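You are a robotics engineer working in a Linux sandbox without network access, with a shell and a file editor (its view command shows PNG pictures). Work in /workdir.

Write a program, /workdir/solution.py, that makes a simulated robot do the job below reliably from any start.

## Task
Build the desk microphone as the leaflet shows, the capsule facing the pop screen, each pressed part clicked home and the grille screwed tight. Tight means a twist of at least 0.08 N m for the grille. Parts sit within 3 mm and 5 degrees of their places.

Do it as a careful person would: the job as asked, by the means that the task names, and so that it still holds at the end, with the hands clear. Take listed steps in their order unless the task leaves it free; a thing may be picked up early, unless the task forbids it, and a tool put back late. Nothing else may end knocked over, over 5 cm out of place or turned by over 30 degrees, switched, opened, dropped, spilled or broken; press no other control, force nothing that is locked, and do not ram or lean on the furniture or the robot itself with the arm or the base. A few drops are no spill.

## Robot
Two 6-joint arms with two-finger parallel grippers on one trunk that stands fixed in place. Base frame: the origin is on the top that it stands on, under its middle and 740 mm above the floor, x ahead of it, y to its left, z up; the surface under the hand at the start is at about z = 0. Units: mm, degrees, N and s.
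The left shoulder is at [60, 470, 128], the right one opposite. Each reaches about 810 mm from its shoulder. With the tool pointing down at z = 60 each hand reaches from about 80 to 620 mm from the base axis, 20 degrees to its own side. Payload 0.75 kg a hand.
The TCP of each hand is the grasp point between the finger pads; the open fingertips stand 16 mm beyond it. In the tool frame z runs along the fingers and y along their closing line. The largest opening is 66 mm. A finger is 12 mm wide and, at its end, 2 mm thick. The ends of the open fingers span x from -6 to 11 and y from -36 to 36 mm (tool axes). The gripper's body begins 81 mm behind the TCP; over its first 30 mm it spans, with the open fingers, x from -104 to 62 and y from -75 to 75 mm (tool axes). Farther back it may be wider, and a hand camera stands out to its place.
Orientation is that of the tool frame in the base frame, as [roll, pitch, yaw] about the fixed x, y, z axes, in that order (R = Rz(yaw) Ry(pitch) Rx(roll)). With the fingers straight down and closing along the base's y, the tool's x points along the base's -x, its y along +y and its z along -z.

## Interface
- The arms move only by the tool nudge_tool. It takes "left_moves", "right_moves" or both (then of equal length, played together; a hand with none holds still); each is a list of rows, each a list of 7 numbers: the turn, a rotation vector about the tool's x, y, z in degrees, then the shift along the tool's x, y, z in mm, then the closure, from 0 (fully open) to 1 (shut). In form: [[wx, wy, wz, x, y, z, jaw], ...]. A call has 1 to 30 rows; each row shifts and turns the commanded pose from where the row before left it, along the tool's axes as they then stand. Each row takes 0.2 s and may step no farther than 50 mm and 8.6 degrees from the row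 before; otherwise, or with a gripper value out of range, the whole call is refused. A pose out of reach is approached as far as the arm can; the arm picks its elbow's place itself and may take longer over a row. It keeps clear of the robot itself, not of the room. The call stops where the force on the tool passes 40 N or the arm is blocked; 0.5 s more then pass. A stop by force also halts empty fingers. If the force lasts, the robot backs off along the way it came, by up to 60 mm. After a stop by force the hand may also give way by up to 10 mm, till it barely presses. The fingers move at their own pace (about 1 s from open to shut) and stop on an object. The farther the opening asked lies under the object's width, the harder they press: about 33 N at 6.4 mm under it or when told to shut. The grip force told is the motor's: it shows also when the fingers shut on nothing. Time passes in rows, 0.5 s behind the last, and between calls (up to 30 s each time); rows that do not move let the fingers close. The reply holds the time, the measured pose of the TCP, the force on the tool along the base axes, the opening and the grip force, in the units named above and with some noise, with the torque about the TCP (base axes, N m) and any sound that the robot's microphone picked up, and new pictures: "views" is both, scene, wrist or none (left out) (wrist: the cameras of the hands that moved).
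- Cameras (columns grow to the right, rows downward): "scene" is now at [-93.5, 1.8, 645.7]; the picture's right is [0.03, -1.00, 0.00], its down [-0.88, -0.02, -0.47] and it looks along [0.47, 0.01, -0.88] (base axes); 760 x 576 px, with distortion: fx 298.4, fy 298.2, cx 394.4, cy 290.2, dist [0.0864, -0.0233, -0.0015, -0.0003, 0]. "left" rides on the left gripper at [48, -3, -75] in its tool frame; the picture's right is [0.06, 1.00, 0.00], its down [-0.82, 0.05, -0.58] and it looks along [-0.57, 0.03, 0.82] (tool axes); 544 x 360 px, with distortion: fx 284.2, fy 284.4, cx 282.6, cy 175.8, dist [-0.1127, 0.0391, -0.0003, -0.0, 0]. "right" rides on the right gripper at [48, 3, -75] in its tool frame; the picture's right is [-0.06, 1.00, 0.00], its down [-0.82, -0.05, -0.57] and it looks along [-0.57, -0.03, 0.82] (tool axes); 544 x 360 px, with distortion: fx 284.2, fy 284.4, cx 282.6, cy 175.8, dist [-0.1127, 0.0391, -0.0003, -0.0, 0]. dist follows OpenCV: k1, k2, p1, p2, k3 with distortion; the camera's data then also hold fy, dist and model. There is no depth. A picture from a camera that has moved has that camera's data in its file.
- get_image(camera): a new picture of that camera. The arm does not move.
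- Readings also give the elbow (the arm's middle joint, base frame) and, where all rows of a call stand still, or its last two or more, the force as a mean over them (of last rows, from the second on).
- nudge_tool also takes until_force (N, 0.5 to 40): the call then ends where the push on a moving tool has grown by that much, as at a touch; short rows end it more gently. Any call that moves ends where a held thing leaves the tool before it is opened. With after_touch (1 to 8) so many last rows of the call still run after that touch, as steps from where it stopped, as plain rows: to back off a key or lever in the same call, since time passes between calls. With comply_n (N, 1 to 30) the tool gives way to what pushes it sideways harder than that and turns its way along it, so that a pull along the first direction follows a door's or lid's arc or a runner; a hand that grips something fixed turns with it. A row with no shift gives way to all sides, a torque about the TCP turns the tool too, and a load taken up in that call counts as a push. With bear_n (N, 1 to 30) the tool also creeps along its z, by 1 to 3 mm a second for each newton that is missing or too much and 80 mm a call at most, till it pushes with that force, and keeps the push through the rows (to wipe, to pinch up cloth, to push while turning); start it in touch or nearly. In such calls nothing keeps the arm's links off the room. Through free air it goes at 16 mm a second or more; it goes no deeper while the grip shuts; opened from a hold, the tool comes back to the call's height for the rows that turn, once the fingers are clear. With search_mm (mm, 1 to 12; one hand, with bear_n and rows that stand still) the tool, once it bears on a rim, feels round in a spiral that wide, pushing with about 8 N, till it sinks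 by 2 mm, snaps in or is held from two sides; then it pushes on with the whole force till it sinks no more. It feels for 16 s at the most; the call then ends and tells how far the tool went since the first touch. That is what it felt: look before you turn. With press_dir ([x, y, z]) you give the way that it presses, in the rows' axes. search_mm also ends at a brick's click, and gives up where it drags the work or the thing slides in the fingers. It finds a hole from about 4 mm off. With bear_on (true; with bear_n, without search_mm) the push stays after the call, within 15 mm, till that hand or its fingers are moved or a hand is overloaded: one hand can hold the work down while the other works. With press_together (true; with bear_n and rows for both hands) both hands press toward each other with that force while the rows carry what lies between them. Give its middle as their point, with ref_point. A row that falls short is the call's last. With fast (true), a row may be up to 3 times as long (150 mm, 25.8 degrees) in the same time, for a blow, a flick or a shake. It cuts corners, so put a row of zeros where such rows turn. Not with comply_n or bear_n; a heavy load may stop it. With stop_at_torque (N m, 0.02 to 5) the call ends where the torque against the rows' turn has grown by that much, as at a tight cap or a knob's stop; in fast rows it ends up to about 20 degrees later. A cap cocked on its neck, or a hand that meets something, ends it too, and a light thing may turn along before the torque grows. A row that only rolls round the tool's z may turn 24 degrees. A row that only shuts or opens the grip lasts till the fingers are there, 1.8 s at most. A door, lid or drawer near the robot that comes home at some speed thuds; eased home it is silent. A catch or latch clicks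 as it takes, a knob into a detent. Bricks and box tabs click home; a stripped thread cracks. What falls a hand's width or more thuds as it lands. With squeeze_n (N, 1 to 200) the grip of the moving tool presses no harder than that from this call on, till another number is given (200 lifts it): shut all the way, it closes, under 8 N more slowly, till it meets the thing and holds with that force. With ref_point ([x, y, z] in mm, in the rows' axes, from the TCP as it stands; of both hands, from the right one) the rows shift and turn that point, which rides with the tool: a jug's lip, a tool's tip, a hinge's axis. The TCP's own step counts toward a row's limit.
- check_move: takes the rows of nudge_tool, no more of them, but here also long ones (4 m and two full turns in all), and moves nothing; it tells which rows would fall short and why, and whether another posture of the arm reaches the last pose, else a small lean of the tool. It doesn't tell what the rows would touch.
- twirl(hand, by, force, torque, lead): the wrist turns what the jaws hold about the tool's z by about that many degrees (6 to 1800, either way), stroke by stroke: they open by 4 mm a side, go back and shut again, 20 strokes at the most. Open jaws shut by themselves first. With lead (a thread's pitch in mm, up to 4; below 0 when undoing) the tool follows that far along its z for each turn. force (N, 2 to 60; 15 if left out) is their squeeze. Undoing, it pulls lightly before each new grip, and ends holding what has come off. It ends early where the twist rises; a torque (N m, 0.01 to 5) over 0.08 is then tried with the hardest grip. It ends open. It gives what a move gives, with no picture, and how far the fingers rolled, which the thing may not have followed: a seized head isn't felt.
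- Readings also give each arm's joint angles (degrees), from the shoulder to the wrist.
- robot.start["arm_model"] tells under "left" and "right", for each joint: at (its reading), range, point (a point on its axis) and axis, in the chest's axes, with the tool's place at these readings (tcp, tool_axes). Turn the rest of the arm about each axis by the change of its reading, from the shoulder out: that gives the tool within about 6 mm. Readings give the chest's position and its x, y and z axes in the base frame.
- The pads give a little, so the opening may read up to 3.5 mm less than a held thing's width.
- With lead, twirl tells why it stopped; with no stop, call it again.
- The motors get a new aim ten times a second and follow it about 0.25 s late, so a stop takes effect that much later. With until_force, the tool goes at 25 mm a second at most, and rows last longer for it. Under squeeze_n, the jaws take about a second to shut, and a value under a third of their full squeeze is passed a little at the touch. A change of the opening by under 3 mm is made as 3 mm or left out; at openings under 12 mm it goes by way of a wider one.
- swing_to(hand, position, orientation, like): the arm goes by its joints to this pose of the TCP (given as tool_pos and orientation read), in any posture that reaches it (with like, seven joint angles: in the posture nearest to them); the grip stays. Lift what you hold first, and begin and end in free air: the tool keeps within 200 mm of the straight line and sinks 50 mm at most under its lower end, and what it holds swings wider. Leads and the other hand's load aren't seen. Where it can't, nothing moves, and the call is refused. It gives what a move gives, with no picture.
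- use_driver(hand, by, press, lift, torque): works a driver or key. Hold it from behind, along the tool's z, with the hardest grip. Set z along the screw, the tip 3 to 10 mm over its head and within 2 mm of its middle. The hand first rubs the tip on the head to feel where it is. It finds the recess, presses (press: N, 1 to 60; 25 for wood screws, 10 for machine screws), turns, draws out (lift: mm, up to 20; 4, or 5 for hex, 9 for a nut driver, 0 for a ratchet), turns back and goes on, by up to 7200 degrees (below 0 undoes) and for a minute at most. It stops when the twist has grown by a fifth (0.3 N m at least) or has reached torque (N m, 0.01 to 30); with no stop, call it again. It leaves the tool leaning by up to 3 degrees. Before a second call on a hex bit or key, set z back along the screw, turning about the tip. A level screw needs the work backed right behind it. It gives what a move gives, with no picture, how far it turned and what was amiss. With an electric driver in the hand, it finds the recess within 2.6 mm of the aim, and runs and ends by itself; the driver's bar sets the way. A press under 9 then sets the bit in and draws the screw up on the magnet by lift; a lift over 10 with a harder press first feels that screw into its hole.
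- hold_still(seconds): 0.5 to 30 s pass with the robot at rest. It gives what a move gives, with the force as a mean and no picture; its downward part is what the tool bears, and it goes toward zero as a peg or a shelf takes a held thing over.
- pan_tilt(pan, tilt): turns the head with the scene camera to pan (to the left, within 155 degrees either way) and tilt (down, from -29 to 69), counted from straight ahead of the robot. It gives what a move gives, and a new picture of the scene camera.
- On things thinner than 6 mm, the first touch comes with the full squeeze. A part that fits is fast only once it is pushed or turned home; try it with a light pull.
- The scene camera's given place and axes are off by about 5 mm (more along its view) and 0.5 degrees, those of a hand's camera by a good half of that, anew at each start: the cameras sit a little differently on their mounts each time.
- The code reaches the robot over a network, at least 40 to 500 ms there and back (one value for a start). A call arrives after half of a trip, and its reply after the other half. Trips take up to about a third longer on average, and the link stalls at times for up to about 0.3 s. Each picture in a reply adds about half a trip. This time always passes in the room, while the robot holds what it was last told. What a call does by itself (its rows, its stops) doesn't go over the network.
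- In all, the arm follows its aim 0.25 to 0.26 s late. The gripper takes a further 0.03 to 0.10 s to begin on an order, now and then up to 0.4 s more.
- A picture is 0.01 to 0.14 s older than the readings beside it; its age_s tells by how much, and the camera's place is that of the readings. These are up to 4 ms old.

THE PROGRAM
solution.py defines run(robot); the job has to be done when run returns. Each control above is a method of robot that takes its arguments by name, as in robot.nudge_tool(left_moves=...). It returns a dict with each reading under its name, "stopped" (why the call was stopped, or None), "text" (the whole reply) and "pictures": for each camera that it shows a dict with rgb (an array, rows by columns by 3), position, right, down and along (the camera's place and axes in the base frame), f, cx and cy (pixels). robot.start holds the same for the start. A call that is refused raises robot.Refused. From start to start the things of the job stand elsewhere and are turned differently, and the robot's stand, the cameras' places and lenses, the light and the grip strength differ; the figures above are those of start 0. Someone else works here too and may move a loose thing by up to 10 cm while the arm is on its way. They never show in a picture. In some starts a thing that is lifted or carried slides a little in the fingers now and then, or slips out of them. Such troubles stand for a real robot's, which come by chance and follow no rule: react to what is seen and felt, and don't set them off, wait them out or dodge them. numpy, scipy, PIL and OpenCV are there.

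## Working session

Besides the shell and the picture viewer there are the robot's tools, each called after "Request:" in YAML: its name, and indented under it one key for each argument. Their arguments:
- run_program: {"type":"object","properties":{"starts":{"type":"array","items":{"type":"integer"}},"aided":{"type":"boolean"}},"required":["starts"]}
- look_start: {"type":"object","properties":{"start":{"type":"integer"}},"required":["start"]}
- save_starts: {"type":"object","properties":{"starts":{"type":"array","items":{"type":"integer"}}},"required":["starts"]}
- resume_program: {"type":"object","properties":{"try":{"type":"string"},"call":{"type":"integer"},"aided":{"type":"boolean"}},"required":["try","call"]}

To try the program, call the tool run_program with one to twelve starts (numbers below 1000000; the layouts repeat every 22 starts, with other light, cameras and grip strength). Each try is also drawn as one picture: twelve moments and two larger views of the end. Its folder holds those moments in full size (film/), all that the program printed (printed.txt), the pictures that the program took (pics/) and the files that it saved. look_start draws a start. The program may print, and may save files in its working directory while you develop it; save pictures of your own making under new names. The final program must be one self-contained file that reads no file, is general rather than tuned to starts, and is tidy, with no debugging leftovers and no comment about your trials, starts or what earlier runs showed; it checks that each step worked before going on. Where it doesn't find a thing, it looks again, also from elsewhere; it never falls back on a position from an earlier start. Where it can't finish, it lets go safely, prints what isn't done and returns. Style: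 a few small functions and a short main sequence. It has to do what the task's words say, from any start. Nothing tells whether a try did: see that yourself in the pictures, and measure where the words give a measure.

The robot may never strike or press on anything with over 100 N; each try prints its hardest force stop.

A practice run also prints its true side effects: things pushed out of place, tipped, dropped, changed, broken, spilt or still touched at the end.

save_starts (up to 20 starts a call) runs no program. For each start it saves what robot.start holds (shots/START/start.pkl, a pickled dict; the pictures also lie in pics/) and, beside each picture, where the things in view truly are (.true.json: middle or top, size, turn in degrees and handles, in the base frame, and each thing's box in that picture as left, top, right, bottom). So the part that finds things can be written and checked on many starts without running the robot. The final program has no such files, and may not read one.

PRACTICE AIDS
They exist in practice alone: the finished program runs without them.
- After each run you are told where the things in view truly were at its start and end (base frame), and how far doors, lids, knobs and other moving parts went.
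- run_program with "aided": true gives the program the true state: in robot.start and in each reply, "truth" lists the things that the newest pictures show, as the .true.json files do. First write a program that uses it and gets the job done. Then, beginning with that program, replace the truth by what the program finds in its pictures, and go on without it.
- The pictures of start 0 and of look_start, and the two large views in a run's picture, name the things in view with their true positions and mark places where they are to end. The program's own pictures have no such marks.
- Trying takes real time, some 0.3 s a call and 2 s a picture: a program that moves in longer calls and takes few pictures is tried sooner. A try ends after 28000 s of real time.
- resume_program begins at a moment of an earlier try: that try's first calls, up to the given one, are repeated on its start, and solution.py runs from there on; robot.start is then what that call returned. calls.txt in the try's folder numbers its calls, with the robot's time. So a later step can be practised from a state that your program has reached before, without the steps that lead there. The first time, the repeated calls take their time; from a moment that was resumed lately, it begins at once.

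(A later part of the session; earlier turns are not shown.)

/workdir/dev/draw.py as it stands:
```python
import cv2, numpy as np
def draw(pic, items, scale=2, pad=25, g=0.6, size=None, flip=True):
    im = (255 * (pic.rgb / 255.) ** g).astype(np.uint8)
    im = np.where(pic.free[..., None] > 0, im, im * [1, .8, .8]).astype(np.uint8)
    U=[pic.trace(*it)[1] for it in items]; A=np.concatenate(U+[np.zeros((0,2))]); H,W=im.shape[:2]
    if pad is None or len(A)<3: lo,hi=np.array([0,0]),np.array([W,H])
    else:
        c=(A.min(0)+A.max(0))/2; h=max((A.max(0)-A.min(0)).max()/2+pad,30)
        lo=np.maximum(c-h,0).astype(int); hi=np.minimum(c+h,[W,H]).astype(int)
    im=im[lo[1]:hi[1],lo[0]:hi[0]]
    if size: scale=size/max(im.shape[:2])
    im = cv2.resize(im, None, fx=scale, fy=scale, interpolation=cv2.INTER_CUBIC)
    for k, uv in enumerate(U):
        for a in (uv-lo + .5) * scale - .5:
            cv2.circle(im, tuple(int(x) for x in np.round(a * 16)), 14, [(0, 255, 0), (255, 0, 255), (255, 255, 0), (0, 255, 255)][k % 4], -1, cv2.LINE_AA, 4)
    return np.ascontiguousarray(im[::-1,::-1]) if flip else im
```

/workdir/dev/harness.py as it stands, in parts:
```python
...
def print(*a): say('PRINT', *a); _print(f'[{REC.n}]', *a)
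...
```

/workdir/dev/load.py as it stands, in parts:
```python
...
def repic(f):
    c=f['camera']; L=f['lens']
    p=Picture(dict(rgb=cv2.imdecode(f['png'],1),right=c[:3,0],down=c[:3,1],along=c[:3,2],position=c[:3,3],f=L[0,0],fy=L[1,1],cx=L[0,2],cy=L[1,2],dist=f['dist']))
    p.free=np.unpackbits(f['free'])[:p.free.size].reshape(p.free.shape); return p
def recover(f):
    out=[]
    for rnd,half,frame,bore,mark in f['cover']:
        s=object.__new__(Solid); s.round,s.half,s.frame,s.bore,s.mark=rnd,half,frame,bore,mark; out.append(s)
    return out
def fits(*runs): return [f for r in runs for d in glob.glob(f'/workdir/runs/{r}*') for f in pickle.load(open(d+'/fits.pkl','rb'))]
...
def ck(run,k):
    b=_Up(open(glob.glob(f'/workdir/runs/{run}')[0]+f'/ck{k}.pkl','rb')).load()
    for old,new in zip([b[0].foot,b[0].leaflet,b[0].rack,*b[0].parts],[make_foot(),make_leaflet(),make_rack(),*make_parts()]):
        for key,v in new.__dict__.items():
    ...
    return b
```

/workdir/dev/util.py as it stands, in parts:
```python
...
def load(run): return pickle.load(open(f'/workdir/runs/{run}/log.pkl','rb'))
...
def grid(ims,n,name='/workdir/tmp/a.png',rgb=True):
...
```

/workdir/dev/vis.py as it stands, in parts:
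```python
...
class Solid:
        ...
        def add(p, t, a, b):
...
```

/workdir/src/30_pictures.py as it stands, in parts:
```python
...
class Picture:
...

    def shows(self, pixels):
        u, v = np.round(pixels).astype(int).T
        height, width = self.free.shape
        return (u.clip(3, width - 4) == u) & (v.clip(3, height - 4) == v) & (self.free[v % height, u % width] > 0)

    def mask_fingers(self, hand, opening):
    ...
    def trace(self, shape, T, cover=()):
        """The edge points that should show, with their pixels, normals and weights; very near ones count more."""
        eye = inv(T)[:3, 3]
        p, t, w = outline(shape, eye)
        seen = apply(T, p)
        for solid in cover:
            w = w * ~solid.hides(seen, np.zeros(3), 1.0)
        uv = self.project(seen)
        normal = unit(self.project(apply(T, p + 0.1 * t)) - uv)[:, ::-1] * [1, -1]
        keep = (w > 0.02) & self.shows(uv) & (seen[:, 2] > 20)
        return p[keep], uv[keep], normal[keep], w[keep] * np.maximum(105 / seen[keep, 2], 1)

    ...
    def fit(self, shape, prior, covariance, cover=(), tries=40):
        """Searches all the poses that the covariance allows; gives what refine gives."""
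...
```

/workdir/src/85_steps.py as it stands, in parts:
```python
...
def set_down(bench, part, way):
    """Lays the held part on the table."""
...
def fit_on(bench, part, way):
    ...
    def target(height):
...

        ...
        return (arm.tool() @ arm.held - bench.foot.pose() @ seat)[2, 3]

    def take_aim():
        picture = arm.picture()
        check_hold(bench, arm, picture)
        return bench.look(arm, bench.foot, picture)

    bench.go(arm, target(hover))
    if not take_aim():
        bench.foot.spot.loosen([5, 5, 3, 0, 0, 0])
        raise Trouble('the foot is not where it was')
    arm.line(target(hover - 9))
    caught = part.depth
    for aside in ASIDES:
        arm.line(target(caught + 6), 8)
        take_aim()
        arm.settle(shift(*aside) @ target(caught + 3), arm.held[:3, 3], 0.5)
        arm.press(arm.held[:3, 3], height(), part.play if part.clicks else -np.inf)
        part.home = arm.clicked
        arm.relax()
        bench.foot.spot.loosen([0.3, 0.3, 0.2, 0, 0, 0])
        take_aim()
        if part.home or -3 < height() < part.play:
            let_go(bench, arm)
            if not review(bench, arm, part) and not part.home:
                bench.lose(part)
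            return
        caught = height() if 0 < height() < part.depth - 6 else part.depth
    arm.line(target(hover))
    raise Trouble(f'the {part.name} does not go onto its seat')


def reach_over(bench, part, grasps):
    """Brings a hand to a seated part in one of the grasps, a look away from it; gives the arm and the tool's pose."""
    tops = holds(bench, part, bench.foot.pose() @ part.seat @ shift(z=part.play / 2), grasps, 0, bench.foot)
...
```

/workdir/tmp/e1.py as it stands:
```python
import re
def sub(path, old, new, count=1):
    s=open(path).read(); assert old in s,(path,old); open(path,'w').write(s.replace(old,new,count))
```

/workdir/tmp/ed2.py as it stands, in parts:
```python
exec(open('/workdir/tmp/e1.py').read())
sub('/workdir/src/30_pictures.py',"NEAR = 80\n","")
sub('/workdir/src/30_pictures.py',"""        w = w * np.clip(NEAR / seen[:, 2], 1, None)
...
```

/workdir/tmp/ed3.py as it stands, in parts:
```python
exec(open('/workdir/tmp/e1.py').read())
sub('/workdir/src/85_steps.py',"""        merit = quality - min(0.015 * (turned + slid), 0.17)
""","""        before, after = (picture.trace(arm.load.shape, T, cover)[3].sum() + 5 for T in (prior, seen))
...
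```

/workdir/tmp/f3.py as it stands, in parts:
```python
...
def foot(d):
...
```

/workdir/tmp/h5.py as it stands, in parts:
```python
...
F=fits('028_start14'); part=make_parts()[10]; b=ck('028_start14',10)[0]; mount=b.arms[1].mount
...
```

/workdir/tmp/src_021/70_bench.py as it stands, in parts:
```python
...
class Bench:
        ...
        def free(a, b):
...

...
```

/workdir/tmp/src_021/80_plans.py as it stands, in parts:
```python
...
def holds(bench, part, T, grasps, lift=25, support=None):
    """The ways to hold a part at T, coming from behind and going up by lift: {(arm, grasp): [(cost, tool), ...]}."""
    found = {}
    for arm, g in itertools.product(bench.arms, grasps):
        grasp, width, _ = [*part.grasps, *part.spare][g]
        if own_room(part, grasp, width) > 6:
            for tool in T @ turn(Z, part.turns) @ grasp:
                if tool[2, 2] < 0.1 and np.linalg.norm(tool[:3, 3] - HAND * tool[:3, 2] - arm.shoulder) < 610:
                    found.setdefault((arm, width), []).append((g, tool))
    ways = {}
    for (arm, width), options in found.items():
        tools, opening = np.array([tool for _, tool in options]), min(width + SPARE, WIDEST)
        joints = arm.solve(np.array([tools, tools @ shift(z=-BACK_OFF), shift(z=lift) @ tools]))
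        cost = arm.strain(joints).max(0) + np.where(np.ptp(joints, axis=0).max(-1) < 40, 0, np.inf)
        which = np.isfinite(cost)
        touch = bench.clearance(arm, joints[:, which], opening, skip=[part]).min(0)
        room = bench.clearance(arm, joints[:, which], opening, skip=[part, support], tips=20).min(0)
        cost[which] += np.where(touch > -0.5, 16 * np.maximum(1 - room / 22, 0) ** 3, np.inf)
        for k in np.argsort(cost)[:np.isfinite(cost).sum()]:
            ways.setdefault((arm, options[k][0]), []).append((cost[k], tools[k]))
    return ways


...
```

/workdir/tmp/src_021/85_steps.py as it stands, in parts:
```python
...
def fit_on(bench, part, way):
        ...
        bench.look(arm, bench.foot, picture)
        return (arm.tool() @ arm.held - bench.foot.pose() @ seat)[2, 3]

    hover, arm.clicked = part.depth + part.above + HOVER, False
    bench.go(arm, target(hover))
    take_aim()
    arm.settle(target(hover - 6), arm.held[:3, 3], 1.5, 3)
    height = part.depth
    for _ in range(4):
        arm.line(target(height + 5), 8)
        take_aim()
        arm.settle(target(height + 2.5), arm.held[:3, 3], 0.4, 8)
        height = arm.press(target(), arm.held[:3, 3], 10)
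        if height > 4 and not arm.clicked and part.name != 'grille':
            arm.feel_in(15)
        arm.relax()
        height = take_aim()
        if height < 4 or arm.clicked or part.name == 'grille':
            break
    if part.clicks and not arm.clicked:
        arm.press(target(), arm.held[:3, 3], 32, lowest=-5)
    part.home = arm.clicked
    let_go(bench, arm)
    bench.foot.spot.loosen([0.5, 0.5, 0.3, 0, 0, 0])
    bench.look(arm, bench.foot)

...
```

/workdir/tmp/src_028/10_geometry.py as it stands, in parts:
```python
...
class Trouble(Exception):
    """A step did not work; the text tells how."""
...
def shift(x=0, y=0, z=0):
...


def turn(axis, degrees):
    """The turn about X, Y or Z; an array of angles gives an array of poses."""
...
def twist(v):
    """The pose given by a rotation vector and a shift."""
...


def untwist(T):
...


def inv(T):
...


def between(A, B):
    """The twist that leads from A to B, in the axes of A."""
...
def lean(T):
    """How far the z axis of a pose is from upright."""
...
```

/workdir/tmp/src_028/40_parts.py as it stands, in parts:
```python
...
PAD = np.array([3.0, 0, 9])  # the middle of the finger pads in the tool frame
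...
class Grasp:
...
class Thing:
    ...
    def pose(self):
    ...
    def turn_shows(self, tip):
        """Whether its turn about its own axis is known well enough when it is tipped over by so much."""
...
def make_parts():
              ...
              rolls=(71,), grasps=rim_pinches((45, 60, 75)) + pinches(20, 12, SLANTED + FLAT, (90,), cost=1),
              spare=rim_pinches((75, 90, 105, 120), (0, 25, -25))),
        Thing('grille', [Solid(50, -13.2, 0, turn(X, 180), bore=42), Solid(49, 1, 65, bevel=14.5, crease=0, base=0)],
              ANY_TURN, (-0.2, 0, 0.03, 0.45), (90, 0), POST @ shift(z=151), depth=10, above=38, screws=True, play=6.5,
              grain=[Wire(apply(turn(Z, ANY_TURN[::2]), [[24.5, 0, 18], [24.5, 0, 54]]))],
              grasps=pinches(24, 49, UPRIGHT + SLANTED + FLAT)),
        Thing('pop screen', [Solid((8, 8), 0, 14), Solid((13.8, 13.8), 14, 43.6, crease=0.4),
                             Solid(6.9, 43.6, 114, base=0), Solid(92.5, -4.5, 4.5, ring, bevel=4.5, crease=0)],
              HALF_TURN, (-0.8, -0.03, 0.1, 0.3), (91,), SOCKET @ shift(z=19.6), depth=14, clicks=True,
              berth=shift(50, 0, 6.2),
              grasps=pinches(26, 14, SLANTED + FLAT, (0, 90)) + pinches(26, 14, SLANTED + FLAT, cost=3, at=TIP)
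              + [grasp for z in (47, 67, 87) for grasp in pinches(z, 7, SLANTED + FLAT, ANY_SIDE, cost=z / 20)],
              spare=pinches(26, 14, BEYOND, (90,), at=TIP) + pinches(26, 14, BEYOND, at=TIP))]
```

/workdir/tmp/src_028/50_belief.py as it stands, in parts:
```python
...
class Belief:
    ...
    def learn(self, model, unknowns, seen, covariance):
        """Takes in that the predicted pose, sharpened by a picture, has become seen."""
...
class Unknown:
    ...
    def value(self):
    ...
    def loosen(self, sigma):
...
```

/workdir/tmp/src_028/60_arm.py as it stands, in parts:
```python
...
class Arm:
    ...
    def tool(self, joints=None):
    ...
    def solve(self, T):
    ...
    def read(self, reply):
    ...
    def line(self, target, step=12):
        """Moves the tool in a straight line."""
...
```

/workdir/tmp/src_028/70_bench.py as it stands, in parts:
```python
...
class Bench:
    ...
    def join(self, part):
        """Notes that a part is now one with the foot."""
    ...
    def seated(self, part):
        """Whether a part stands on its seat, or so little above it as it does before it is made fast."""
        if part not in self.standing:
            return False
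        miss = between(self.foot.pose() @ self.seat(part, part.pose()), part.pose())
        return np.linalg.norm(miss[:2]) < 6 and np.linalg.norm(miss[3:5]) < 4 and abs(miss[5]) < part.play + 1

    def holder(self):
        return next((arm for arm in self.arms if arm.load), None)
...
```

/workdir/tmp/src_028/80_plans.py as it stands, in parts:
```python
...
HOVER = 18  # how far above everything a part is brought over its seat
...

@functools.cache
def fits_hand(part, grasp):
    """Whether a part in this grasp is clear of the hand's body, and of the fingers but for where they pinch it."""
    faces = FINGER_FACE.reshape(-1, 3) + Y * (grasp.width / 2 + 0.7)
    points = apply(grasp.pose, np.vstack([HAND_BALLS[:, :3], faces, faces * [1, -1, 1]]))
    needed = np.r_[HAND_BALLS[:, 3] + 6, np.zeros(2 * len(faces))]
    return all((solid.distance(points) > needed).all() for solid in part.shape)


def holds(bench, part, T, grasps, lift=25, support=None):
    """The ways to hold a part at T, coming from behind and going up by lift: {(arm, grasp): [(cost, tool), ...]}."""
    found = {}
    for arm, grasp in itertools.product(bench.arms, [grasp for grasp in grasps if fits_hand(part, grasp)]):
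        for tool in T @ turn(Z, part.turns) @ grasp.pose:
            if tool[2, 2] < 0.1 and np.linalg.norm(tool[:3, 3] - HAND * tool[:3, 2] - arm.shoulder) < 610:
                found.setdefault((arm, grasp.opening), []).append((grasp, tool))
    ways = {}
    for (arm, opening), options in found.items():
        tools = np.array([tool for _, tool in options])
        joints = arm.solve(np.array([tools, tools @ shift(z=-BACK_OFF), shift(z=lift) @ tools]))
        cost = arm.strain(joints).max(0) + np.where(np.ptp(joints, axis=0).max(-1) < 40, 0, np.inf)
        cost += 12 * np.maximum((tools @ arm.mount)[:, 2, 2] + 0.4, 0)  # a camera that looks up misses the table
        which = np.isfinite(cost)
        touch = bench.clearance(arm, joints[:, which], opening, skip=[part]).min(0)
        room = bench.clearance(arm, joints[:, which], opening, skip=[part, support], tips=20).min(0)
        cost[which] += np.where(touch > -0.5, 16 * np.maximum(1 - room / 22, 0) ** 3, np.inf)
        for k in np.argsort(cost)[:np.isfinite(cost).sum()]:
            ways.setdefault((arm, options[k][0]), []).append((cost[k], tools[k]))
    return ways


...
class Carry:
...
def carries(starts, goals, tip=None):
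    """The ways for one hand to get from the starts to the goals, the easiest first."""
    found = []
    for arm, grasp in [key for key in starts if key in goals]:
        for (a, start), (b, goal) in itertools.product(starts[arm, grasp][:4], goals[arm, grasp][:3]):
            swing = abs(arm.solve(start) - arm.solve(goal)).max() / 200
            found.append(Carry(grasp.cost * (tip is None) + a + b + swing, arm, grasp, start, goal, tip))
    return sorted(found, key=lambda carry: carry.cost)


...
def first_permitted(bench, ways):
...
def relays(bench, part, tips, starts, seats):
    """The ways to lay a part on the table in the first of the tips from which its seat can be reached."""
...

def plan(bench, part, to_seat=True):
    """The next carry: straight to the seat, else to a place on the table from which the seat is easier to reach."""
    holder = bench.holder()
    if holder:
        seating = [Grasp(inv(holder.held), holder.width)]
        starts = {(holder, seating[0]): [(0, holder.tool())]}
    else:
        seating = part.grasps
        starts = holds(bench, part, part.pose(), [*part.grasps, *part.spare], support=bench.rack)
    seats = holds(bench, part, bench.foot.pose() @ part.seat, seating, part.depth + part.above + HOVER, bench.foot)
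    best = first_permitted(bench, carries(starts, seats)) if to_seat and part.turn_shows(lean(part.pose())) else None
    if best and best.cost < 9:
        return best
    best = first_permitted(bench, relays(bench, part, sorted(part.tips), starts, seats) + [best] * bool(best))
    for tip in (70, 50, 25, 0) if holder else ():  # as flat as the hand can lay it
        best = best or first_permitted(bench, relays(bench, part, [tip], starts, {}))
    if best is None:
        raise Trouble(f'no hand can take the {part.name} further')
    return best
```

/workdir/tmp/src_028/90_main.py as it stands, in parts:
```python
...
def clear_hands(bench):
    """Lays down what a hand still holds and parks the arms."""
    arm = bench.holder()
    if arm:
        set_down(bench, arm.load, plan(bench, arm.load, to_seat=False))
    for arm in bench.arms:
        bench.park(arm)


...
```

```bash
cd /workdir; cat > tmp/ed4.py <<'E'
exec(open('/workdir/tmp/e1.py').read())
sub('/workdir/src/30_pictures.py',"""    def shows(self, pixels):
        u, v = np.round(pixels).astype(int).T
        height, width = self.free.shape
        return (u.clip(3, width - 4) == u) & (v.clip(3, height - 4) == v) & (self.free[v % height, u % width] > 0)
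""","""    def shows(self, pixels, depths=np.inf):
        \"\"\"Which of the pixels lie in the picture and not behind the fingers.\"\"\"
        u, v = np.round(pixels).astype(int).T
        height, width = self.free.shape
        inside = (u.clip(3, width - 4) == u) & (v.clip(3, height - 4) == v)
        return inside & ((self.free[v % height, u % width] > 0) | (depths < 50))
""")
sub('/workdir/src/30_pictures.py',"self.shows(uv) & (seen[:, 2] > 20)","self.shows(uv, seen[:, 2]) & (seen[:, 2] > 12)")
E
python3 tmp/ed4.py; python3 tmp/h5.py
```

```text
225 A [ 7. -1. -4.  1.  8.  1.] 0.12/113/-0 0.25/103/0 0.50/109/1 0.39/128/-8 0.46/86/9 2.3s
225 A [ 8. -1. -4.  1. 10. -0.] 0.10/109/0 0.27/102/-1 0.47/102/-1 0.31/132/-12 0.43/81/13 2.2s
225 A [ 6. -2. -4.  3. 13. -8.] 0.10/112/-0 0.22/99/0 0.45/116/-9 0.36/127/-19 0.30/59/14 2.2s
225 A [  0.  -1.  -4.   1.  -0. -13.] 0.18/117/-0 0.28/126/1 0.29/106/-0 0.40/133/-13 0.33/80/8 2.2s
225 B [ 7. -1. -4.  1.  8.  1.] 0.12/113/-0 0.28/106/0 0.27/137/-8 0.38/129/-15 0.33/128/-23 0.21/95/8 0.50/109/1 3.3s
225 B [ 8. -1. -4.  1. 10. -0.] 0.10/109/0 0.23/106/-1 0.25/126/-7 0.34/138/-16 0.35/128/-22 0.21/86/9 0.47/102/-1 3.1s
225 B [ 6. -2. -4.  3. 13. -8.] 0.10/112/-0 0.39/132/-2 0.27/138/-11 0.37/132/-18 0.31/128/-23 0.19/96/9 0.45/116/-9 3.3s
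225 B [  1.  -0.  -3.   1.   2. -16.] 0.18/117/-0 0.26/128/-0 0.28/140/-7 0.37/137/-16 0.36/130/-22 0.24/94/8 0.29/106/-0 3.5s
229 A [ -1.  -0.  -2.   1.  -2. -13.] 0.18/116/-0 0.26/120/1 0.28/66/2 0.45/129/-13 0.45/75/12 2.3s
229 A [  1.  -1.  -2.   1.   3. -12.] 0.12/115/-0 0.26/127/-1 0.32/122/6 0.49/127/-12 0.30/60/14 2.2s
229 A [  2.  -1.  -2.   1.   3. -11.] 0.09/107/-0 0.22/112/-0 0.32/122/-2 0.46/123/-12 0.31/65/13 2.2s
229 A [ -1.  -0.  -2.   1.  -3. -13.] 0.20/113/-0 0.26/119/2 0.31/106/-5 0.51/133/-13 0.47/75/11 2.2s
229 B [  1.  -1.  -2.   1.   1. -11.] 0.18/116/-0 0.26/121/1 0.40/130/-11 0.41/124/-14 0.42/117/-24 0.37/119/9 0.28/66/2 3.3s
229 B [  1.  -1.  -2.   1.   3. -11.] 0.12/115/-0 0.22/103/-1 0.49/126/-11 0.46/127/-14 0.40/117/-24 0.31/121/10 0.32/122/6 3.1s
229 B [ 5. -1. -0.  1.  7.  1.] 0.09/107/-0 0.30/126/0 0.31/125/-10 0.40/126/-16 0.34/116/-24 0.23/61/10 0.32/122/-2 3.1s
229 B [  1.  -1.  -2.   1.   1. -11.] 0.20/113/-0 0.23/108/0 0.45/129/-11 0.41/124/-15 0.39/116/-24 0.30/130/9 0.31/106/-5 3.2s
```

```bash
cd /workdir; cat > tmp/h6.py <<'E'
exec(open('/workdir/tmp/h5.py').read().split('rng=')[0])
f=F[225]; pic=repic(f); cv=recover(f); ims=[]
for hyp in ([(far,0)],[(l2,-16)]):
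    prior=f['prior']; pad = inv(mount@prior) @ shift(*PAD); A = np.column_stack([untwist(pad @ twist(v) @ inv(pad)) for v in np.eye(6)])
    q,T,_=part.fit(pic,prior@shift(z=hyp[0][1]),A*np.square(hyp[0][0])@A.T,cv)
    im=cv2.resize((np.sqrt(pic.rgb/255.)*255).astype(np.uint8),None,fx=1.7,fy=1.7)
    p,uv,n,w=pic.trace(part.shape,T,cv)
    for (u,v),ww in zip(uv,w): cv2.circle(im,(int(u*1.7),int(v*1.7)),1+int(ww>2),(0,255,0),-1)
    print(q,between(prior,T).round(0)); ims.append(im)
grid(ims,2)
E
python3 tmp/h6.py
```

```text
0.5027989022849028 [ 7. -1. -4.  1.  8.  1.]
0.3795909690465731 [  1.  -0.  -3.   1.   2. -15.]
```

View /workdir/tmp/a.png

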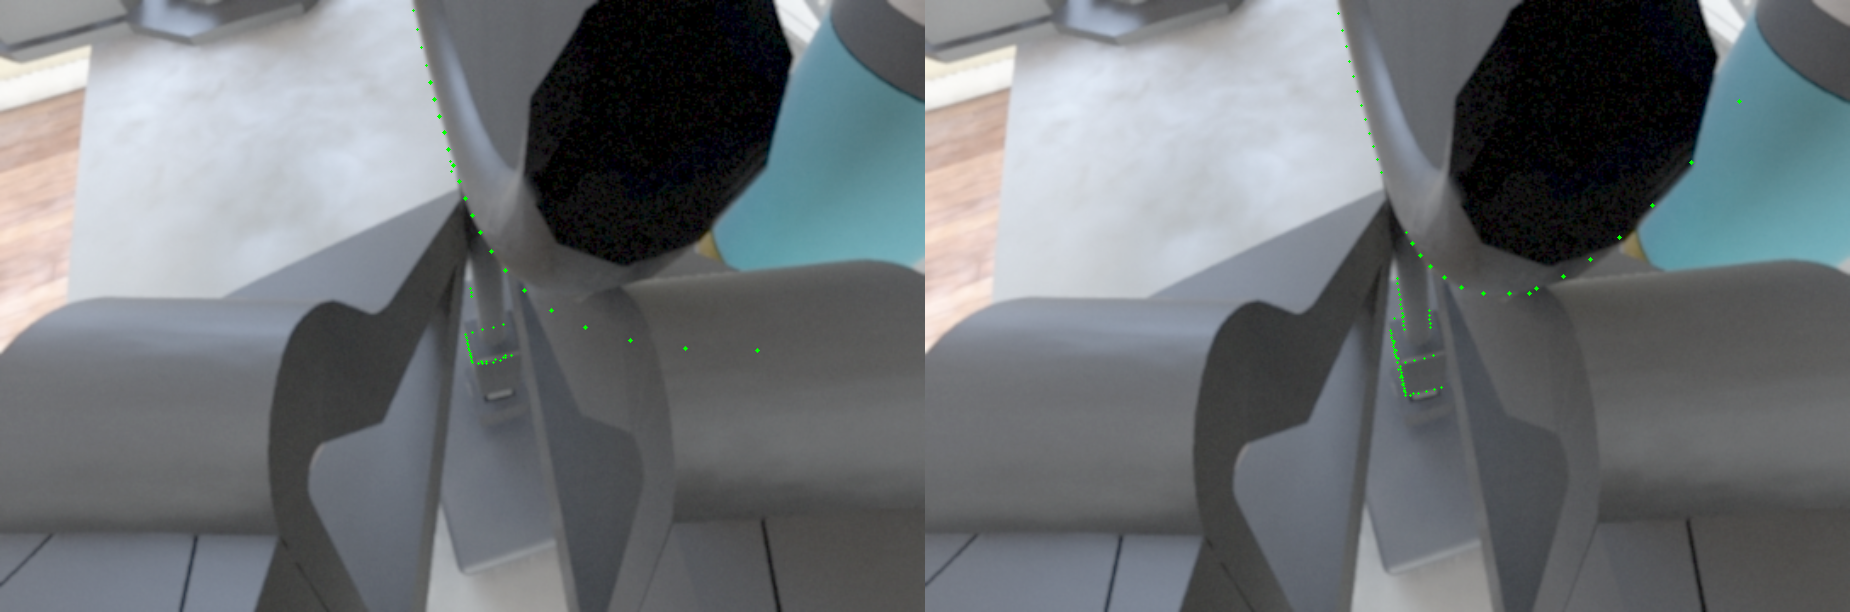

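```bash
cd /workdir; cat > tmp/ed5.py <<'E'
exec(open('/workdir/tmp/e1.py').read())
sub('/workdir/src/30_pictures.py',"(seen[:, 2] > 12)","(seen[:, 2] > 20)")
sub('/workdir/src/70_bench.py',"""            return False
        self.belief.learn(model, unknowns, seen, covariance)
""","""            return False
        if thing.slot:  # a turn about its own axis says nothing about the arm
            thing.rest = thing.rest @ turn(Z, between(prior, seen)[2])
        self.belief.learn(model, unknowns, seen, covariance)
""")
P='/workdir/src/80_plans.py'
sub(P,"@functools.cache\ndef fits_hand","def fits_hand")
sub(P,"itertools.product(bench.arms, [grasp for grasp in grasps if fits_hand(part, grasp)]):","itertools.product(bench.arms, grasps):")
s=open(P).read(); s=s[:s.index('def plan(')]+'''def plan(bench, part, handicap=0):
    """The next carry: straight to the seat, else to a place on the table from which the seat is easier to reach.

    The handicap counts against the straight way.
    """
    seating, spare = ([grasp for grasp in group if fits_hand(part, grasp)] for group in (part.grasps, part.spare))
    holder = bench.holder()
    if holder:
        seating.append(Grasp(inv(holder.held), holder.width, handicap))
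        starts = {(holder, seating[-1]): [(0, holder.tool())]}
    else:
        starts = holds(bench, part, part.pose(), seating + spare, support=bench.rack)
    seats = holds(bench, part, bench.foot.pose() @ part.seat, seating, part.depth + part.above + HOVER, bench.foot)
    straight = carries(starts, seats) if handicap < np.inf and part.turn_shows(lean(part.pose())) else []
    best = first_permitted(bench, straight)
    if best and best.cost < 9:
        return best
    best = first_permitted(bench, relays(bench, part, sorted(part.tips), starts, seats) + [best] * bool(best))
    for tip in (70, 50, 25, 0) if holder else ():  # as flat as the hand can lay it
        best = best or first_permitted(bench, relays(bench, part, [tip], starts, {}))
    if best is None:
        raise Trouble(f'no hand can take the {part.name} further')
    return best


'''
open(P,'w').write(s)
sub(P,"Carry(grasp.cost * (tip is None) + a","Carry((grasp.cost if tip is None else 0) + a")
S='/workdir/src/85_steps.py'
sub(S,"""    if not take_aim():
        bench.foot.spot.loosen([5, 5, 3, 0, 0, 0])
        raise Trouble('the foot is not where it was')
    arm.line(target(hover - 9))
""","""    for _ in range(4):
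        before = arm.held
        if not take_aim():
            bench.foot.spot.loosen([5, 5, 3, 0, 0, 0])
            raise Trouble('the foot is not where it was')
        if abs(between(before, arm.held)).max() < 4:
            break
        arm.line(target(hover))
    arm.line(target(hover - 9))
""")
sub(S,"""    arm.line(target(hover))
    raise Trouble(f'the {part.name} does not go onto its seat')
""","""    arm.line(target(hover))
    way = plan(bench, part, handicap=30)
    if way.tip is not None:
        set_down(bench, part, way)
    raise Trouble(f'the {part.name} does not go onto its seat')
""")
sub('/workdir/src/90_main.py',"to_seat=False","handicap=np.inf")
sub('/workdir/src/40_parts.py',"SOCKET @ shift(z=19.6), depth=14, clicks=True,","SOCKET @ shift(z=19.6), depth=14, above=8, clicks=True,")
E
python3 tmp/ed5.py; grep -n "turn_shows" src/*; tail -c 300 tmp/src_028/80_plans.py | od -c | tail -3; cat dev/build.sh dev/t5.py
```

```text
src/40_parts.py:101:    def turn_shows(self, tip):
src/80_plans.py:100:            onward = carries(there, seats) if part.turn_shows(tip) else []
src/80_plans.py:122:    straight = carries(starts, seats) if handicap < np.inf and part.turn_shows(lean(part.pose())) else []
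0000420   f   u   r   t   h   e   r   '   )  \n                   r   e
0000440   t   u   r   n       b   e   s   t  \n  \n  \n
0000454
#!/bin/bash
# build.sh [test file]: solution.py = sources + harness + test
cd /workdir; cat src/*.py > solution.py
if [ -n "$1" ]; then cat dev/harness.py "$1" >> solution.py; fi
python3 -m py_compile solution.py && wc -l solution.py
```

```bash
cd /workdir; cat > tmp/q8.py <<'E'
exec(open('/workdir/dev/load.py').read())
import time
permitted=lambda b,a,t: True
def show(w): return f'{w.cost:.1f} {w.arm.side} w{w.grasp.width:.0f} z{(w.grasp.pose@shift(*PAD))[2,3]:.0f} tip {w.tip} tilt {lean(w.start @ turn(X, 180)):.0f} {lean(w.goal @ turn(X, 180)):.0f}'
seen=set()
for p in sorted(glob.glob('/workdir/runs/02[2-8]_*/ck10.pkl'))[::-1]:
    run=p.split('/')[-2]; n=int(run.split('start')[1])%22
    if n in seen: continue
    try: b=ck(run,10)[0]
    except Exception as e: continue
    seen.add(n); part=b.parts[10]; t=time.time()
    w=plan(b,part); out=[show(w)]
    if w.tip is None:
        arm=w.arm; arm.joints=arm.solve(shift(z=40)@w.goal); arm.load,arm.held,arm.width=part,inv(w.grasp.pose),w.grasp.width-1; b.standing.remove(part)
        for h in (30,np.inf):
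            try: out.append(show(plan(b,part,h)))
            except Trouble as e: out.append(str(e))
    print(n,' | '.join(out),f'{time.time()-t:.0f}s',flush=True)
E
python3 tmp/q8.py; dev/build.sh dev/t5.py
```

```text
2 6.4 right w7 z57 tip None tilt 45 45 | 33.5 right w6 z57 tip None tilt 45 45 | 110.5 right w6 z57 tip 70 tilt 45 35 14s
1 1.3 right w14 z36 tip None tilt 45 45 | 31.0 right w13 z36 tip None tilt 45 45 | 110.4 right w13 z36 tip 70 tilt 45 25 12s
0 1.3 right w14 z36 tip None tilt 45 45 | 30.8 right w13 z36 tip None tilt 45 45 | 110.9 right w13 z36 tip 70 tilt 45 25 12s
19 3.9 right w7 z57 tip None tilt 45 45 | 30.9 right w6 z57 tip None tilt 45 45 | 110.4 right w6 z57 tip 70 tilt 45 35 12s
10 6.1 left w7 z57 tip None tilt 45 45 | 32.1 left w6 z57 tip None tilt 45 45 | 111.2 left w6 z57 tip 70 tilt 45 28 11s
9 6.0 right w7 z76 tip None tilt 65 65 | 31.0 right w6 z76 tip None tilt 65 65 | 91.2 right w6 z76 tip 50 tilt 65 63 14s
8 5.5 left w7 z77 tip None tilt 45 45 | 30.5 left w6 z77 tip None tilt 45 45 | 110.4 left w6 z77 tip 70 tilt 45 28 11s
7 4.2 right w7 z57 tip None tilt 45 45 | 31.2 right w6 z57 tip None tilt 45 45 | 110.7 right w6 z57 tip 70 tilt 45 35 12s
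6 0.7 left w14 z36 tip None tilt 45 45 | 30.4 left w13 z36 tip None tilt 45 45 | 110.2 left w13 z36 tip 70 tilt 45 25 19s
20 2.4 right w14 z36 tip None tilt 45 45 | 31.5 right w13 z36 tip None tilt 45 45 | 110.5 right w13 z36 tip 70 tilt 45 25 13s
14 9.3 right w7 z76 tip None tilt 65 65 | 33.9 right w6 z76 tip None tilt 65 65 | 91.0 right w6 z76 tip 50 tilt 65 63 15s
4 7.7 right w7 z76 tip None tilt 65 65 | 32.1 right w6 z76 tip None tilt 65 65 | 110.9 right w6 z76 tip 70 tilt 65 55 14s
13 12.8 right w7 z76 tip None tilt 65 65 | 36.9 right w6 z76 tip None tilt 65 65 | 107.7 right w6 z76 tip 50 tilt 65 74 16s
12 6.2 right w7 z56 tip None tilt 55 55 | 30.8 right w6 z56 tip None tilt 55 55 | 110.9 right w6 z56 tip 70 tilt 55 42 8s
21 3.8 right w7 z57 tip None tilt 45 45 | 31.1 right w6 z57 tip None tilt 45 45 | 110.8 right w6 z57 tip 70 tilt 45 35 12s
18 6.3 right w7 z76 tip None tilt 65 65 | 31.0 right w6 z76 tip None tilt 65 65 | 92.1 right w6 z76 tip 50 tilt 65 63 13s
17 3.2 right w14 z36 tip None tilt 45 45 | 32.4 right w13 z36 tip None tilt 45 45 | 111.0 right w13 z36 tip 70 tilt 45 25 11s
16 6.4 right w7 z76 tip None tilt 65 65 | 31.1 right w6 z76 tip None tilt 65 65 | 110.9 right w6 z76 tip 70 tilt 65 55 10s
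15 8.3 right w7 z76 tip None tilt 65 65 | 32.8 right w6 z76 tip None tilt 65 65 | 110.8 right w6 z76 tip 70 tilt 65 55 13s
3 6.0 right w7 z76 tip None tilt 65 65 | 30.8 right w6 z76 tip None tilt 65 65 | 92.3 right w6 z76 tip 50 tilt 65 63 15s
1899 solution.py
```

Request:
resume_program:
  try: "runs/028_start14"
  call: 616
  aided: true

```text
start 14: the program ran to its end; ended at 1300 s after 66 calls; force stops 0; side effects: none; picture: runs/029_start14/film.png
truly, at the start (base frame, mm): microphone foot middle [181.0, 30.0, 37.0], turned -5.0 degrees; stem tube middle [47.0, -214.0, 15.0], turned -55.0 degrees; rubber damper middle [318.0, 54.0, 6.0], turned -116.0 degrees; brass band middle [38.0, 198.0, 5.0], turned -3.0 degrees; body sleeve middle [273.0, 189.0, 32.0], turned -122.0 degrees; gain knob middle [112.0, -273.0, 9.0], turned 6.0 degrees; bottom cup middle [227.0, 376.0, 13.0], turned 130.0 degrees; circuit board middle [263.0, -174.0, 37.0], turned -107.0 degrees; capsule deck middle [10.0, -122.0, 12.0], turned -37.0 degrees; capsule middle [354.0, -199.0, 6.0], turned 100.0 degrees; grille middle [-19.0, -297.0, 25.0], turned -30.0 degrees; pop screen middle [232.0, -274.0, 109.0], turned -107.0 degrees; microphone leaflet middle [507.0, 28.0, 133.0], turned -88.0 degrees; parts rack middle [247.0, -226.0, 10.0], turned -107.0 degrees
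truly, at the end (base frame, mm): microphone foot middle [182.0, 30.0, 37.0], turned -5.0 degrees; brass band middle [217.0, 27.0, 73.0], turned 24.0 degrees; body sleeve middle [216.0, 27.0, 110.0], turned -130.0 degrees; gain knob middle [167.0, -1.0, 29.0], turned 18.0 degrees; capsule deck middle [216.0, 27.0, 147.0], turned -6.0 degrees; grille middle [216.0, 27.0, 184.0], turned -177.0 degrees; pop screen middle [122.0, 35.0, 122.0], turned -2.0 degrees; parts rack middle [246.0, -227.0, 10.0], turned -107.0 degrees
calls 682 time 1300.1 cpu 30
```

```bash
cd /workdir; python3 dev/brief.py 029_start14 10 60 | cut -c1-250
```

```text
[616 1179] ==== 10 pop screen
[616 1179] LOCATE pop screen
[619 1185] INSPECT pop screen
[623 1190] placed pop screen [ 227. -277. 6.] lean 0 miss 4
fit0 look screen 0.74 -0.1 -0.0 -0.1 -0.1 0.1 -0.1
[627 1190] plan 9.4 right w7 tip None tilt 65 65 [ 88. 12. 132. -49. 86. -31.] [ 91. 13. 125. -135. 28. -31.] to [113. 26. 97.]
[627 1190] PICK pop screen
fit1 look screen 0.70 0.0 0.1 0.1 -0.7 -1.1 -0.1
[635 1214] grip 0 -> 5.2 32.9 /0.50 /0.55 /0.58 /0.55 /0.51
[638 1220] fit7 <genexpr> rack q=0.45 d [-0.11 0.12 1.83 0. -5.83 0.03] prior [2. 3. 4. 5. 5. 1.] 0.1s
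[638 1220] fit8 <genexpr> rack q=0.40 d [-0.11 0.08 1.19 -0. -2.79 0.01] prior [2. 3. 4. 5. 5. 1.] 0.1s
[638 1220] FIT_ON pop screen
fit9 chec screen 0.23 0.1 -0.1 0.0 0.0 -0.0 -0.0 /0.32 /0.33 /0.24 /0.43
fit14 look foot 0.32 0.0 0.0 0.1 0.5 -0.3 0.1
fit15 chec screen 0.36 -0.1 -0.0 -0.0 0.1 -0.1 -0.0 /0.37 /0.30 /0.34 /0.56
fit20 look foot 0.38 0.0 -0.0 0.0 -0.0 0.0 0.1
[646 1241] press 17.1 settled [ 0.41 -0.04 0.1 ][ 0.3 -0.2 -0.1]
      (-0.2,-0.1)15.3/2 (0.3,0.0)12.2/2 (0.3,1.7)9.9/3 (0.5,2.0)9.7/3 (0.8,1.8)9.8/10 (0.9,1.6)9.7/13
fit21 chec screen 0.27 0.1 0.3 0.1 -0.1 0.2 0.1 /0.35 /0.44 /0.21 /0.56
fit26 look foot 0.37 0.0 0.0 0.0 0.1 -0.0 0.1
fit27 chec screen 0.56 0.1 -0.1 0.0 0.1 0.1 -0.1 /0.57
fit29 look foot 0.38 0.0 0.0 -0.0 0.1 -0.1 -0.0
[664 1271] press 17.5 settled [-0.36 -0.21 0.46][ 0.1 0.3 -0.2]
      (0.2,0.2)14.1/1 (0.4,0.2)7.9/2 (0.5,1.3)6.7/4 (1.0,0.1)6.0/11 (1.0,0.3)6.0/11
[670 1276] SOUND snap
      (0.2,0.2)5.0/16*
fit30 chec screen 0.24 0.0 -0.0 -0.0 -0.1 -0.0 -0.1 /0.50 /0.53 /0.51 /0.45
fit35 look foot 0.30 -0.0 -0.0 -0.0 -0.0 -0.0 0.0
fit36 look foot 0.65 0.1 0.0 -0.1 -0.1 -0.0 0.2
fit37 look screen 0.47 1.4 -0.8 0.8 1.4 2.5 -0.0
[679 1288] seated True home True [-0.17 -0.37 0.98 -1.05 -3.59 2.45]
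[679 1288] JOINED pop screen {'centre': [122.0, 35.0, 122.0], 'size': [14.0, 93.0, 206.0], 'yaw': -2.0}
```

Request:
resume_program:
  try: "runs/028_start18"
  call: 407
  aided: true

```text
start 18: the program ran to its end; ended at 1118 s after 256 calls; force stops 0; side effects: none; picture: runs/030_start18/film.png
truly, at the start (base frame, mm): microphone foot middle [165.0, -23.0, 37.0], turned -85.0 degrees; stem tube middle [43.0, -100.0, 15.0], turned 119.0 degrees; rubber damper middle [16.0, 198.0, 6.0], turned -138.0 degrees; brass band middle [200.0, 125.0, 5.0], turned -9.0 degrees; body sleeve middle [110.0, 149.0, 32.0], turned -77.0 degrees; gain knob middle [306.0, -85.0, 9.0], turned 82.0 degrees; bottom cup middle [215.0, 261.0, 13.0], turned -130.0 degrees; circuit board middle [256.0, -182.0, 37.0], turned -106.0 degrees; capsule deck middle [102.0, -268.0, 12.0], turned 4.0 degrees; capsule middle [182.0, -406.0, 6.0], turned 128.0 degrees; grille middle [69.0, -176.0, 25.0], turned 10.0 degrees; pop screen middle [227.0, -283.0, 109.0], turned -106.0 degrees; microphone leaflet middle [488.0, 33.0, 133.0], turned -87.0 degrees; parts rack middle [240.0, -235.0, 10.0], turned -106.0 degrees
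truly, at the end (base frame, mm): microphone foot middle [165.0, -23.0, 37.0], turned -85.0 degrees; brass band middle [168.0, -58.0, 73.0], turned -78.0 degrees; body sleeve middle [168.0, -58.0, 110.0], turned -77.0 degrees; gain knob middle [132.0, -14.0, 29.0], turned 112.0 degrees; bottom cup middle [168.0, -58.0, 73.0], turned -85.0 degrees; capsule deck middle [168.0, -58.0, 147.0], turned -85.0 degrees; capsule middle [182.0, -406.0, 6.0], turned 128.0 degrees; grille middle [69.0, -176.0, 25.0], turned 10.0 degrees; pop screen middle [227.0, -283.0, 109.0], turned -106.0 degrees; parts rack middle [240.0, -235.0, 10.0], turned -106.0 degrees
[427] Trying again: the capsule deck slipped out of the fingers.
[562] Trying again: no hand can take the capsule further.
[571] Trying again: no hand can take the capsule further.
[580] Trying again: no hand can take the capsule further.
[589] Trying again: no hand can take the capsule further.
[598] Trying again: no hand can take the capsule further.
[607] Trying again: no hand can take the capsule further.
[616] Trying again: no hand can take the capsule further.
[625] Trying again: no hand can take the capsule further.
[634] Trying again: no hand can take the capsule further.
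[643] Trying again: no hand can take the capsule further.
[652] Trying again: no hand can take the capsule further.
[661] Trying again: no hand can take the capsule further.
[661] Stopped the capsule could not be fitted
calls 663 time 1118.0 cpu 156
```

```bash
cd /workdir; python3 dev/brief.py 030_start18 8 12 | cut -c1-250; awk '/==== 8/{on=1} /==== 9/{on=0} on' runs/024_start18/dev.txt | grep "plan\|placed" | cut -c1-200; cat > tmp/q9.py <<'E'
exec(open('/workdir/dev/load.py').read())
permitted=lambda b,a,t: True
def show(w): return f'{w.cost:.1f} {w.arm.side} w{w.grasp.width} tip {w.tip} tilt {lean(w.start @ turn(X, 180)):.0f} {lean(w.goal @ turn(X, 180)):.0f} {w.arm.solve(w.start).round()} {w.arm.solve(w.goal).round()} to {w.goal[:3, 3].round()}'
for run in ('030_start18','024_start18'):
    b=ck(run,8)[0]; part=b.parts[8]; print(run,part.pose()[:3,3].round(),part.spot.value.round(),b.arms[1].offsets.value)
    print([(len(g),sum(fits_hand(part,x) for x in g)) for g in (part.grasps,part.spare)])
    st=holds(b,part,part.pose(),[*part.grasps,*part.spare],support=b.rack)
    for (a,g),v in st.items(): print('  ',a.side,g.width,fits_hand(part,g),g in part.grasps,round(v[0][0],1),a.solve(v[0][1]).round())
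    try: print(show(plan(b,part)))
    except Trouble as e: print(e)
E
python3 tmp/q9.py
```

```text
[553 895] ==== 8 capsule
[553 895] LOCATE capsule
[556 903] INSPECT capsule
[560 907] placed capsule [ 195. -423. 6.] lean 90 miss 1
fit49 look capsule 0.54 0.1 0.0 -0.0 -0.0 0.0 -0.0
[562 907] PRINT Trying again: no hand can take the capsule further.
[562 907] LOCATE capsule
[565 918] INSPECT capsule
[569 922] placed capsule [ 195. -423. 6.] lean 90 miss 1
fit50 look capsule 0.53 0.2 0.0 0.0 -0.0 0.0 -0.0
[571 922] PRINT Trying again: no hand can take the capsule further.
[571 922] LOCATE capsule
[466 713]     placed capsule [ 195. -423.    6.] lean 90 miss 1
[469 713]   plan 12.1 right w32 tip 90 tilt 30 30 [ 15.  -1. 145.  13.  65.  12.] [ 52.  33.  90.  38.  46. 100.] to [307.  -4.  15.]
[493 748]     placed capsule [ 196. -420.    6.] lean 90 miss 1
[496 748]   plan 11.8 right w32 tip 90 tilt 30 30 [ 17.  -1. 144.  12.  65.  11.] [ 52.  33.  90.  38.  46. 100.] to [307.  -4.  15.]
[520 786]     placed capsule [ 197. -416.    6.] lean 90 miss 1
[523 786]   plan 12.2 right w32 tip 90 tilt 30 30 [ 19.  -0. 144.  11.  65.  10.] [ 52.  33.  90.  38.  46. 100.] to [307.  -4.  15.]
[544 825]     placed capsule [ 197. -409.    6.] lean 90 miss 1
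[546 825]   plan 11.4 right w32 tip 90 tilt 15 15 [ 26. -13. 151.   8.  55.  15.] [56. 41. 70. 18. 68. 91.] to [306.   2.  17.]
[567 863]     placed capsule [ 198. -404.    6.] lean 90 miss 1
[569 863]   plan 11.6 right w32 tip 90 tilt 15 15 [ 28. -12. 151.   8.  55.  13.] [56. 41. 70. 18. 68. 91.] to [306.   2.  17.]
[597 903]     placed capsule [ 198. -397.    6.] lean 90 miss 1
[599 903]   plan 11.7 right w32 tip 90 tilt 30 30 [ 18.  -1. 145.  16.  64.  16.] [ 43.  26. 101.  41.  49.  84.] to [324. -83.  15.]
[633 972]     placed capsule [320. -99.   6.] lean 90 miss 1
[637 981]   plan 6.5 left w32 tip None tilt 15 75 [ 62.  48.  56.   8.  63. -29.] [ 74.   8. 120. 155.  25.  22.] to [165. -45. 179.]
030_start18 [ 191. -422.    6.] [ 178. -404.  125.    0.    0.    0.] [ 0.99  0.54 -0.75 -2.39  0.9   0.84]
[(16, 16), (24, 24)]
   right 32 True False 11.8 [  4.  -5. 150.  21.  61.  21.]
23.2 right w32 tip 90 tilt 30 30 [  4.  -5. 150.  21.  61.  21.] [50. 31. 92. 39. 48. 93.] to [304. -23.  15.]
024_start18 [ 190. -422.    6.] [ 177. -404.  125.    0.    0.    0.] [ 0.85  0.53 -0.77 -2.44  0.93  0.6 ]
[(16, 16), (24, 24)]
   right 32 True False 14.2 [  4.  -5. 150.  21.  61.  22.]
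25.6 right w32 tip 90 tilt 30 30 [  4.  -5. 150.  21.  61.  22.] [ 43.  26. 101.  41.  49.  84.] to [324. -83.  15.]
```

```bash
cd /workdir; awk '/==== 8/{on=1} /==== 9/{on=0} on' runs/024_start18/dev.txt | grep "PRINT\|grip 0\|STOP\|leant\|SOUND" | cut -c1-200 | head -20; ls runs/030_start18/pics | tail -8; python3 - <<'E'
exec(open('/workdir/dev/load.py').read())
F=fits('030_start18'); ims=[cv2.resize(repic(F[k]).rgb,None,fx=1.5,fy=1.5) for k in (49,50,51)]
h=cv2.imread(sorted(glob.glob('/workdir/runs/030_start18/heads/*.jpg'))[-1])[...,::-1]; print(h.shape)
ims.append(cv2.resize(h[400:1000,600:1500],(816,540)))
grid(ims,2)
E
```

```text
[481 733]     grip 0 -> 36.1 30.0
[486 739] PRINT Trying again: the fingers missed the capsule.
[507 767]     grip 0 -> 35.9 30.2
[513 774] PRINT Trying again: the fingers missed the capsule.
[532 808]     grip 0 -> 37.0 29.8
[537 815] PRINT Trying again: the fingers missed the capsule.
[555 848]     grip 0 -> 35.6 30.1
[557 851]    STOPPED stopped in row 1 (right hand): the held thing left the tool; the commanded pose is now the measured one
[560 855] PRINT Trying again: the fingers missed the capsule.
[584 884]     grip 0 -> 35.4 29.9
[589 890] PRINT Trying again: the fingers missed the capsule.
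[609 931]     grip 0 -> 30.1 30.0
[647 1000]     grip 0 -> 30.1 30.3
[682 1056]    SOUND snap
697_scene.json
697_scene.png
701_right.json
701_right.png
706_scene.json
706_scene.png
710_right.json
710_right.png
(1152, 1520, 3)
```

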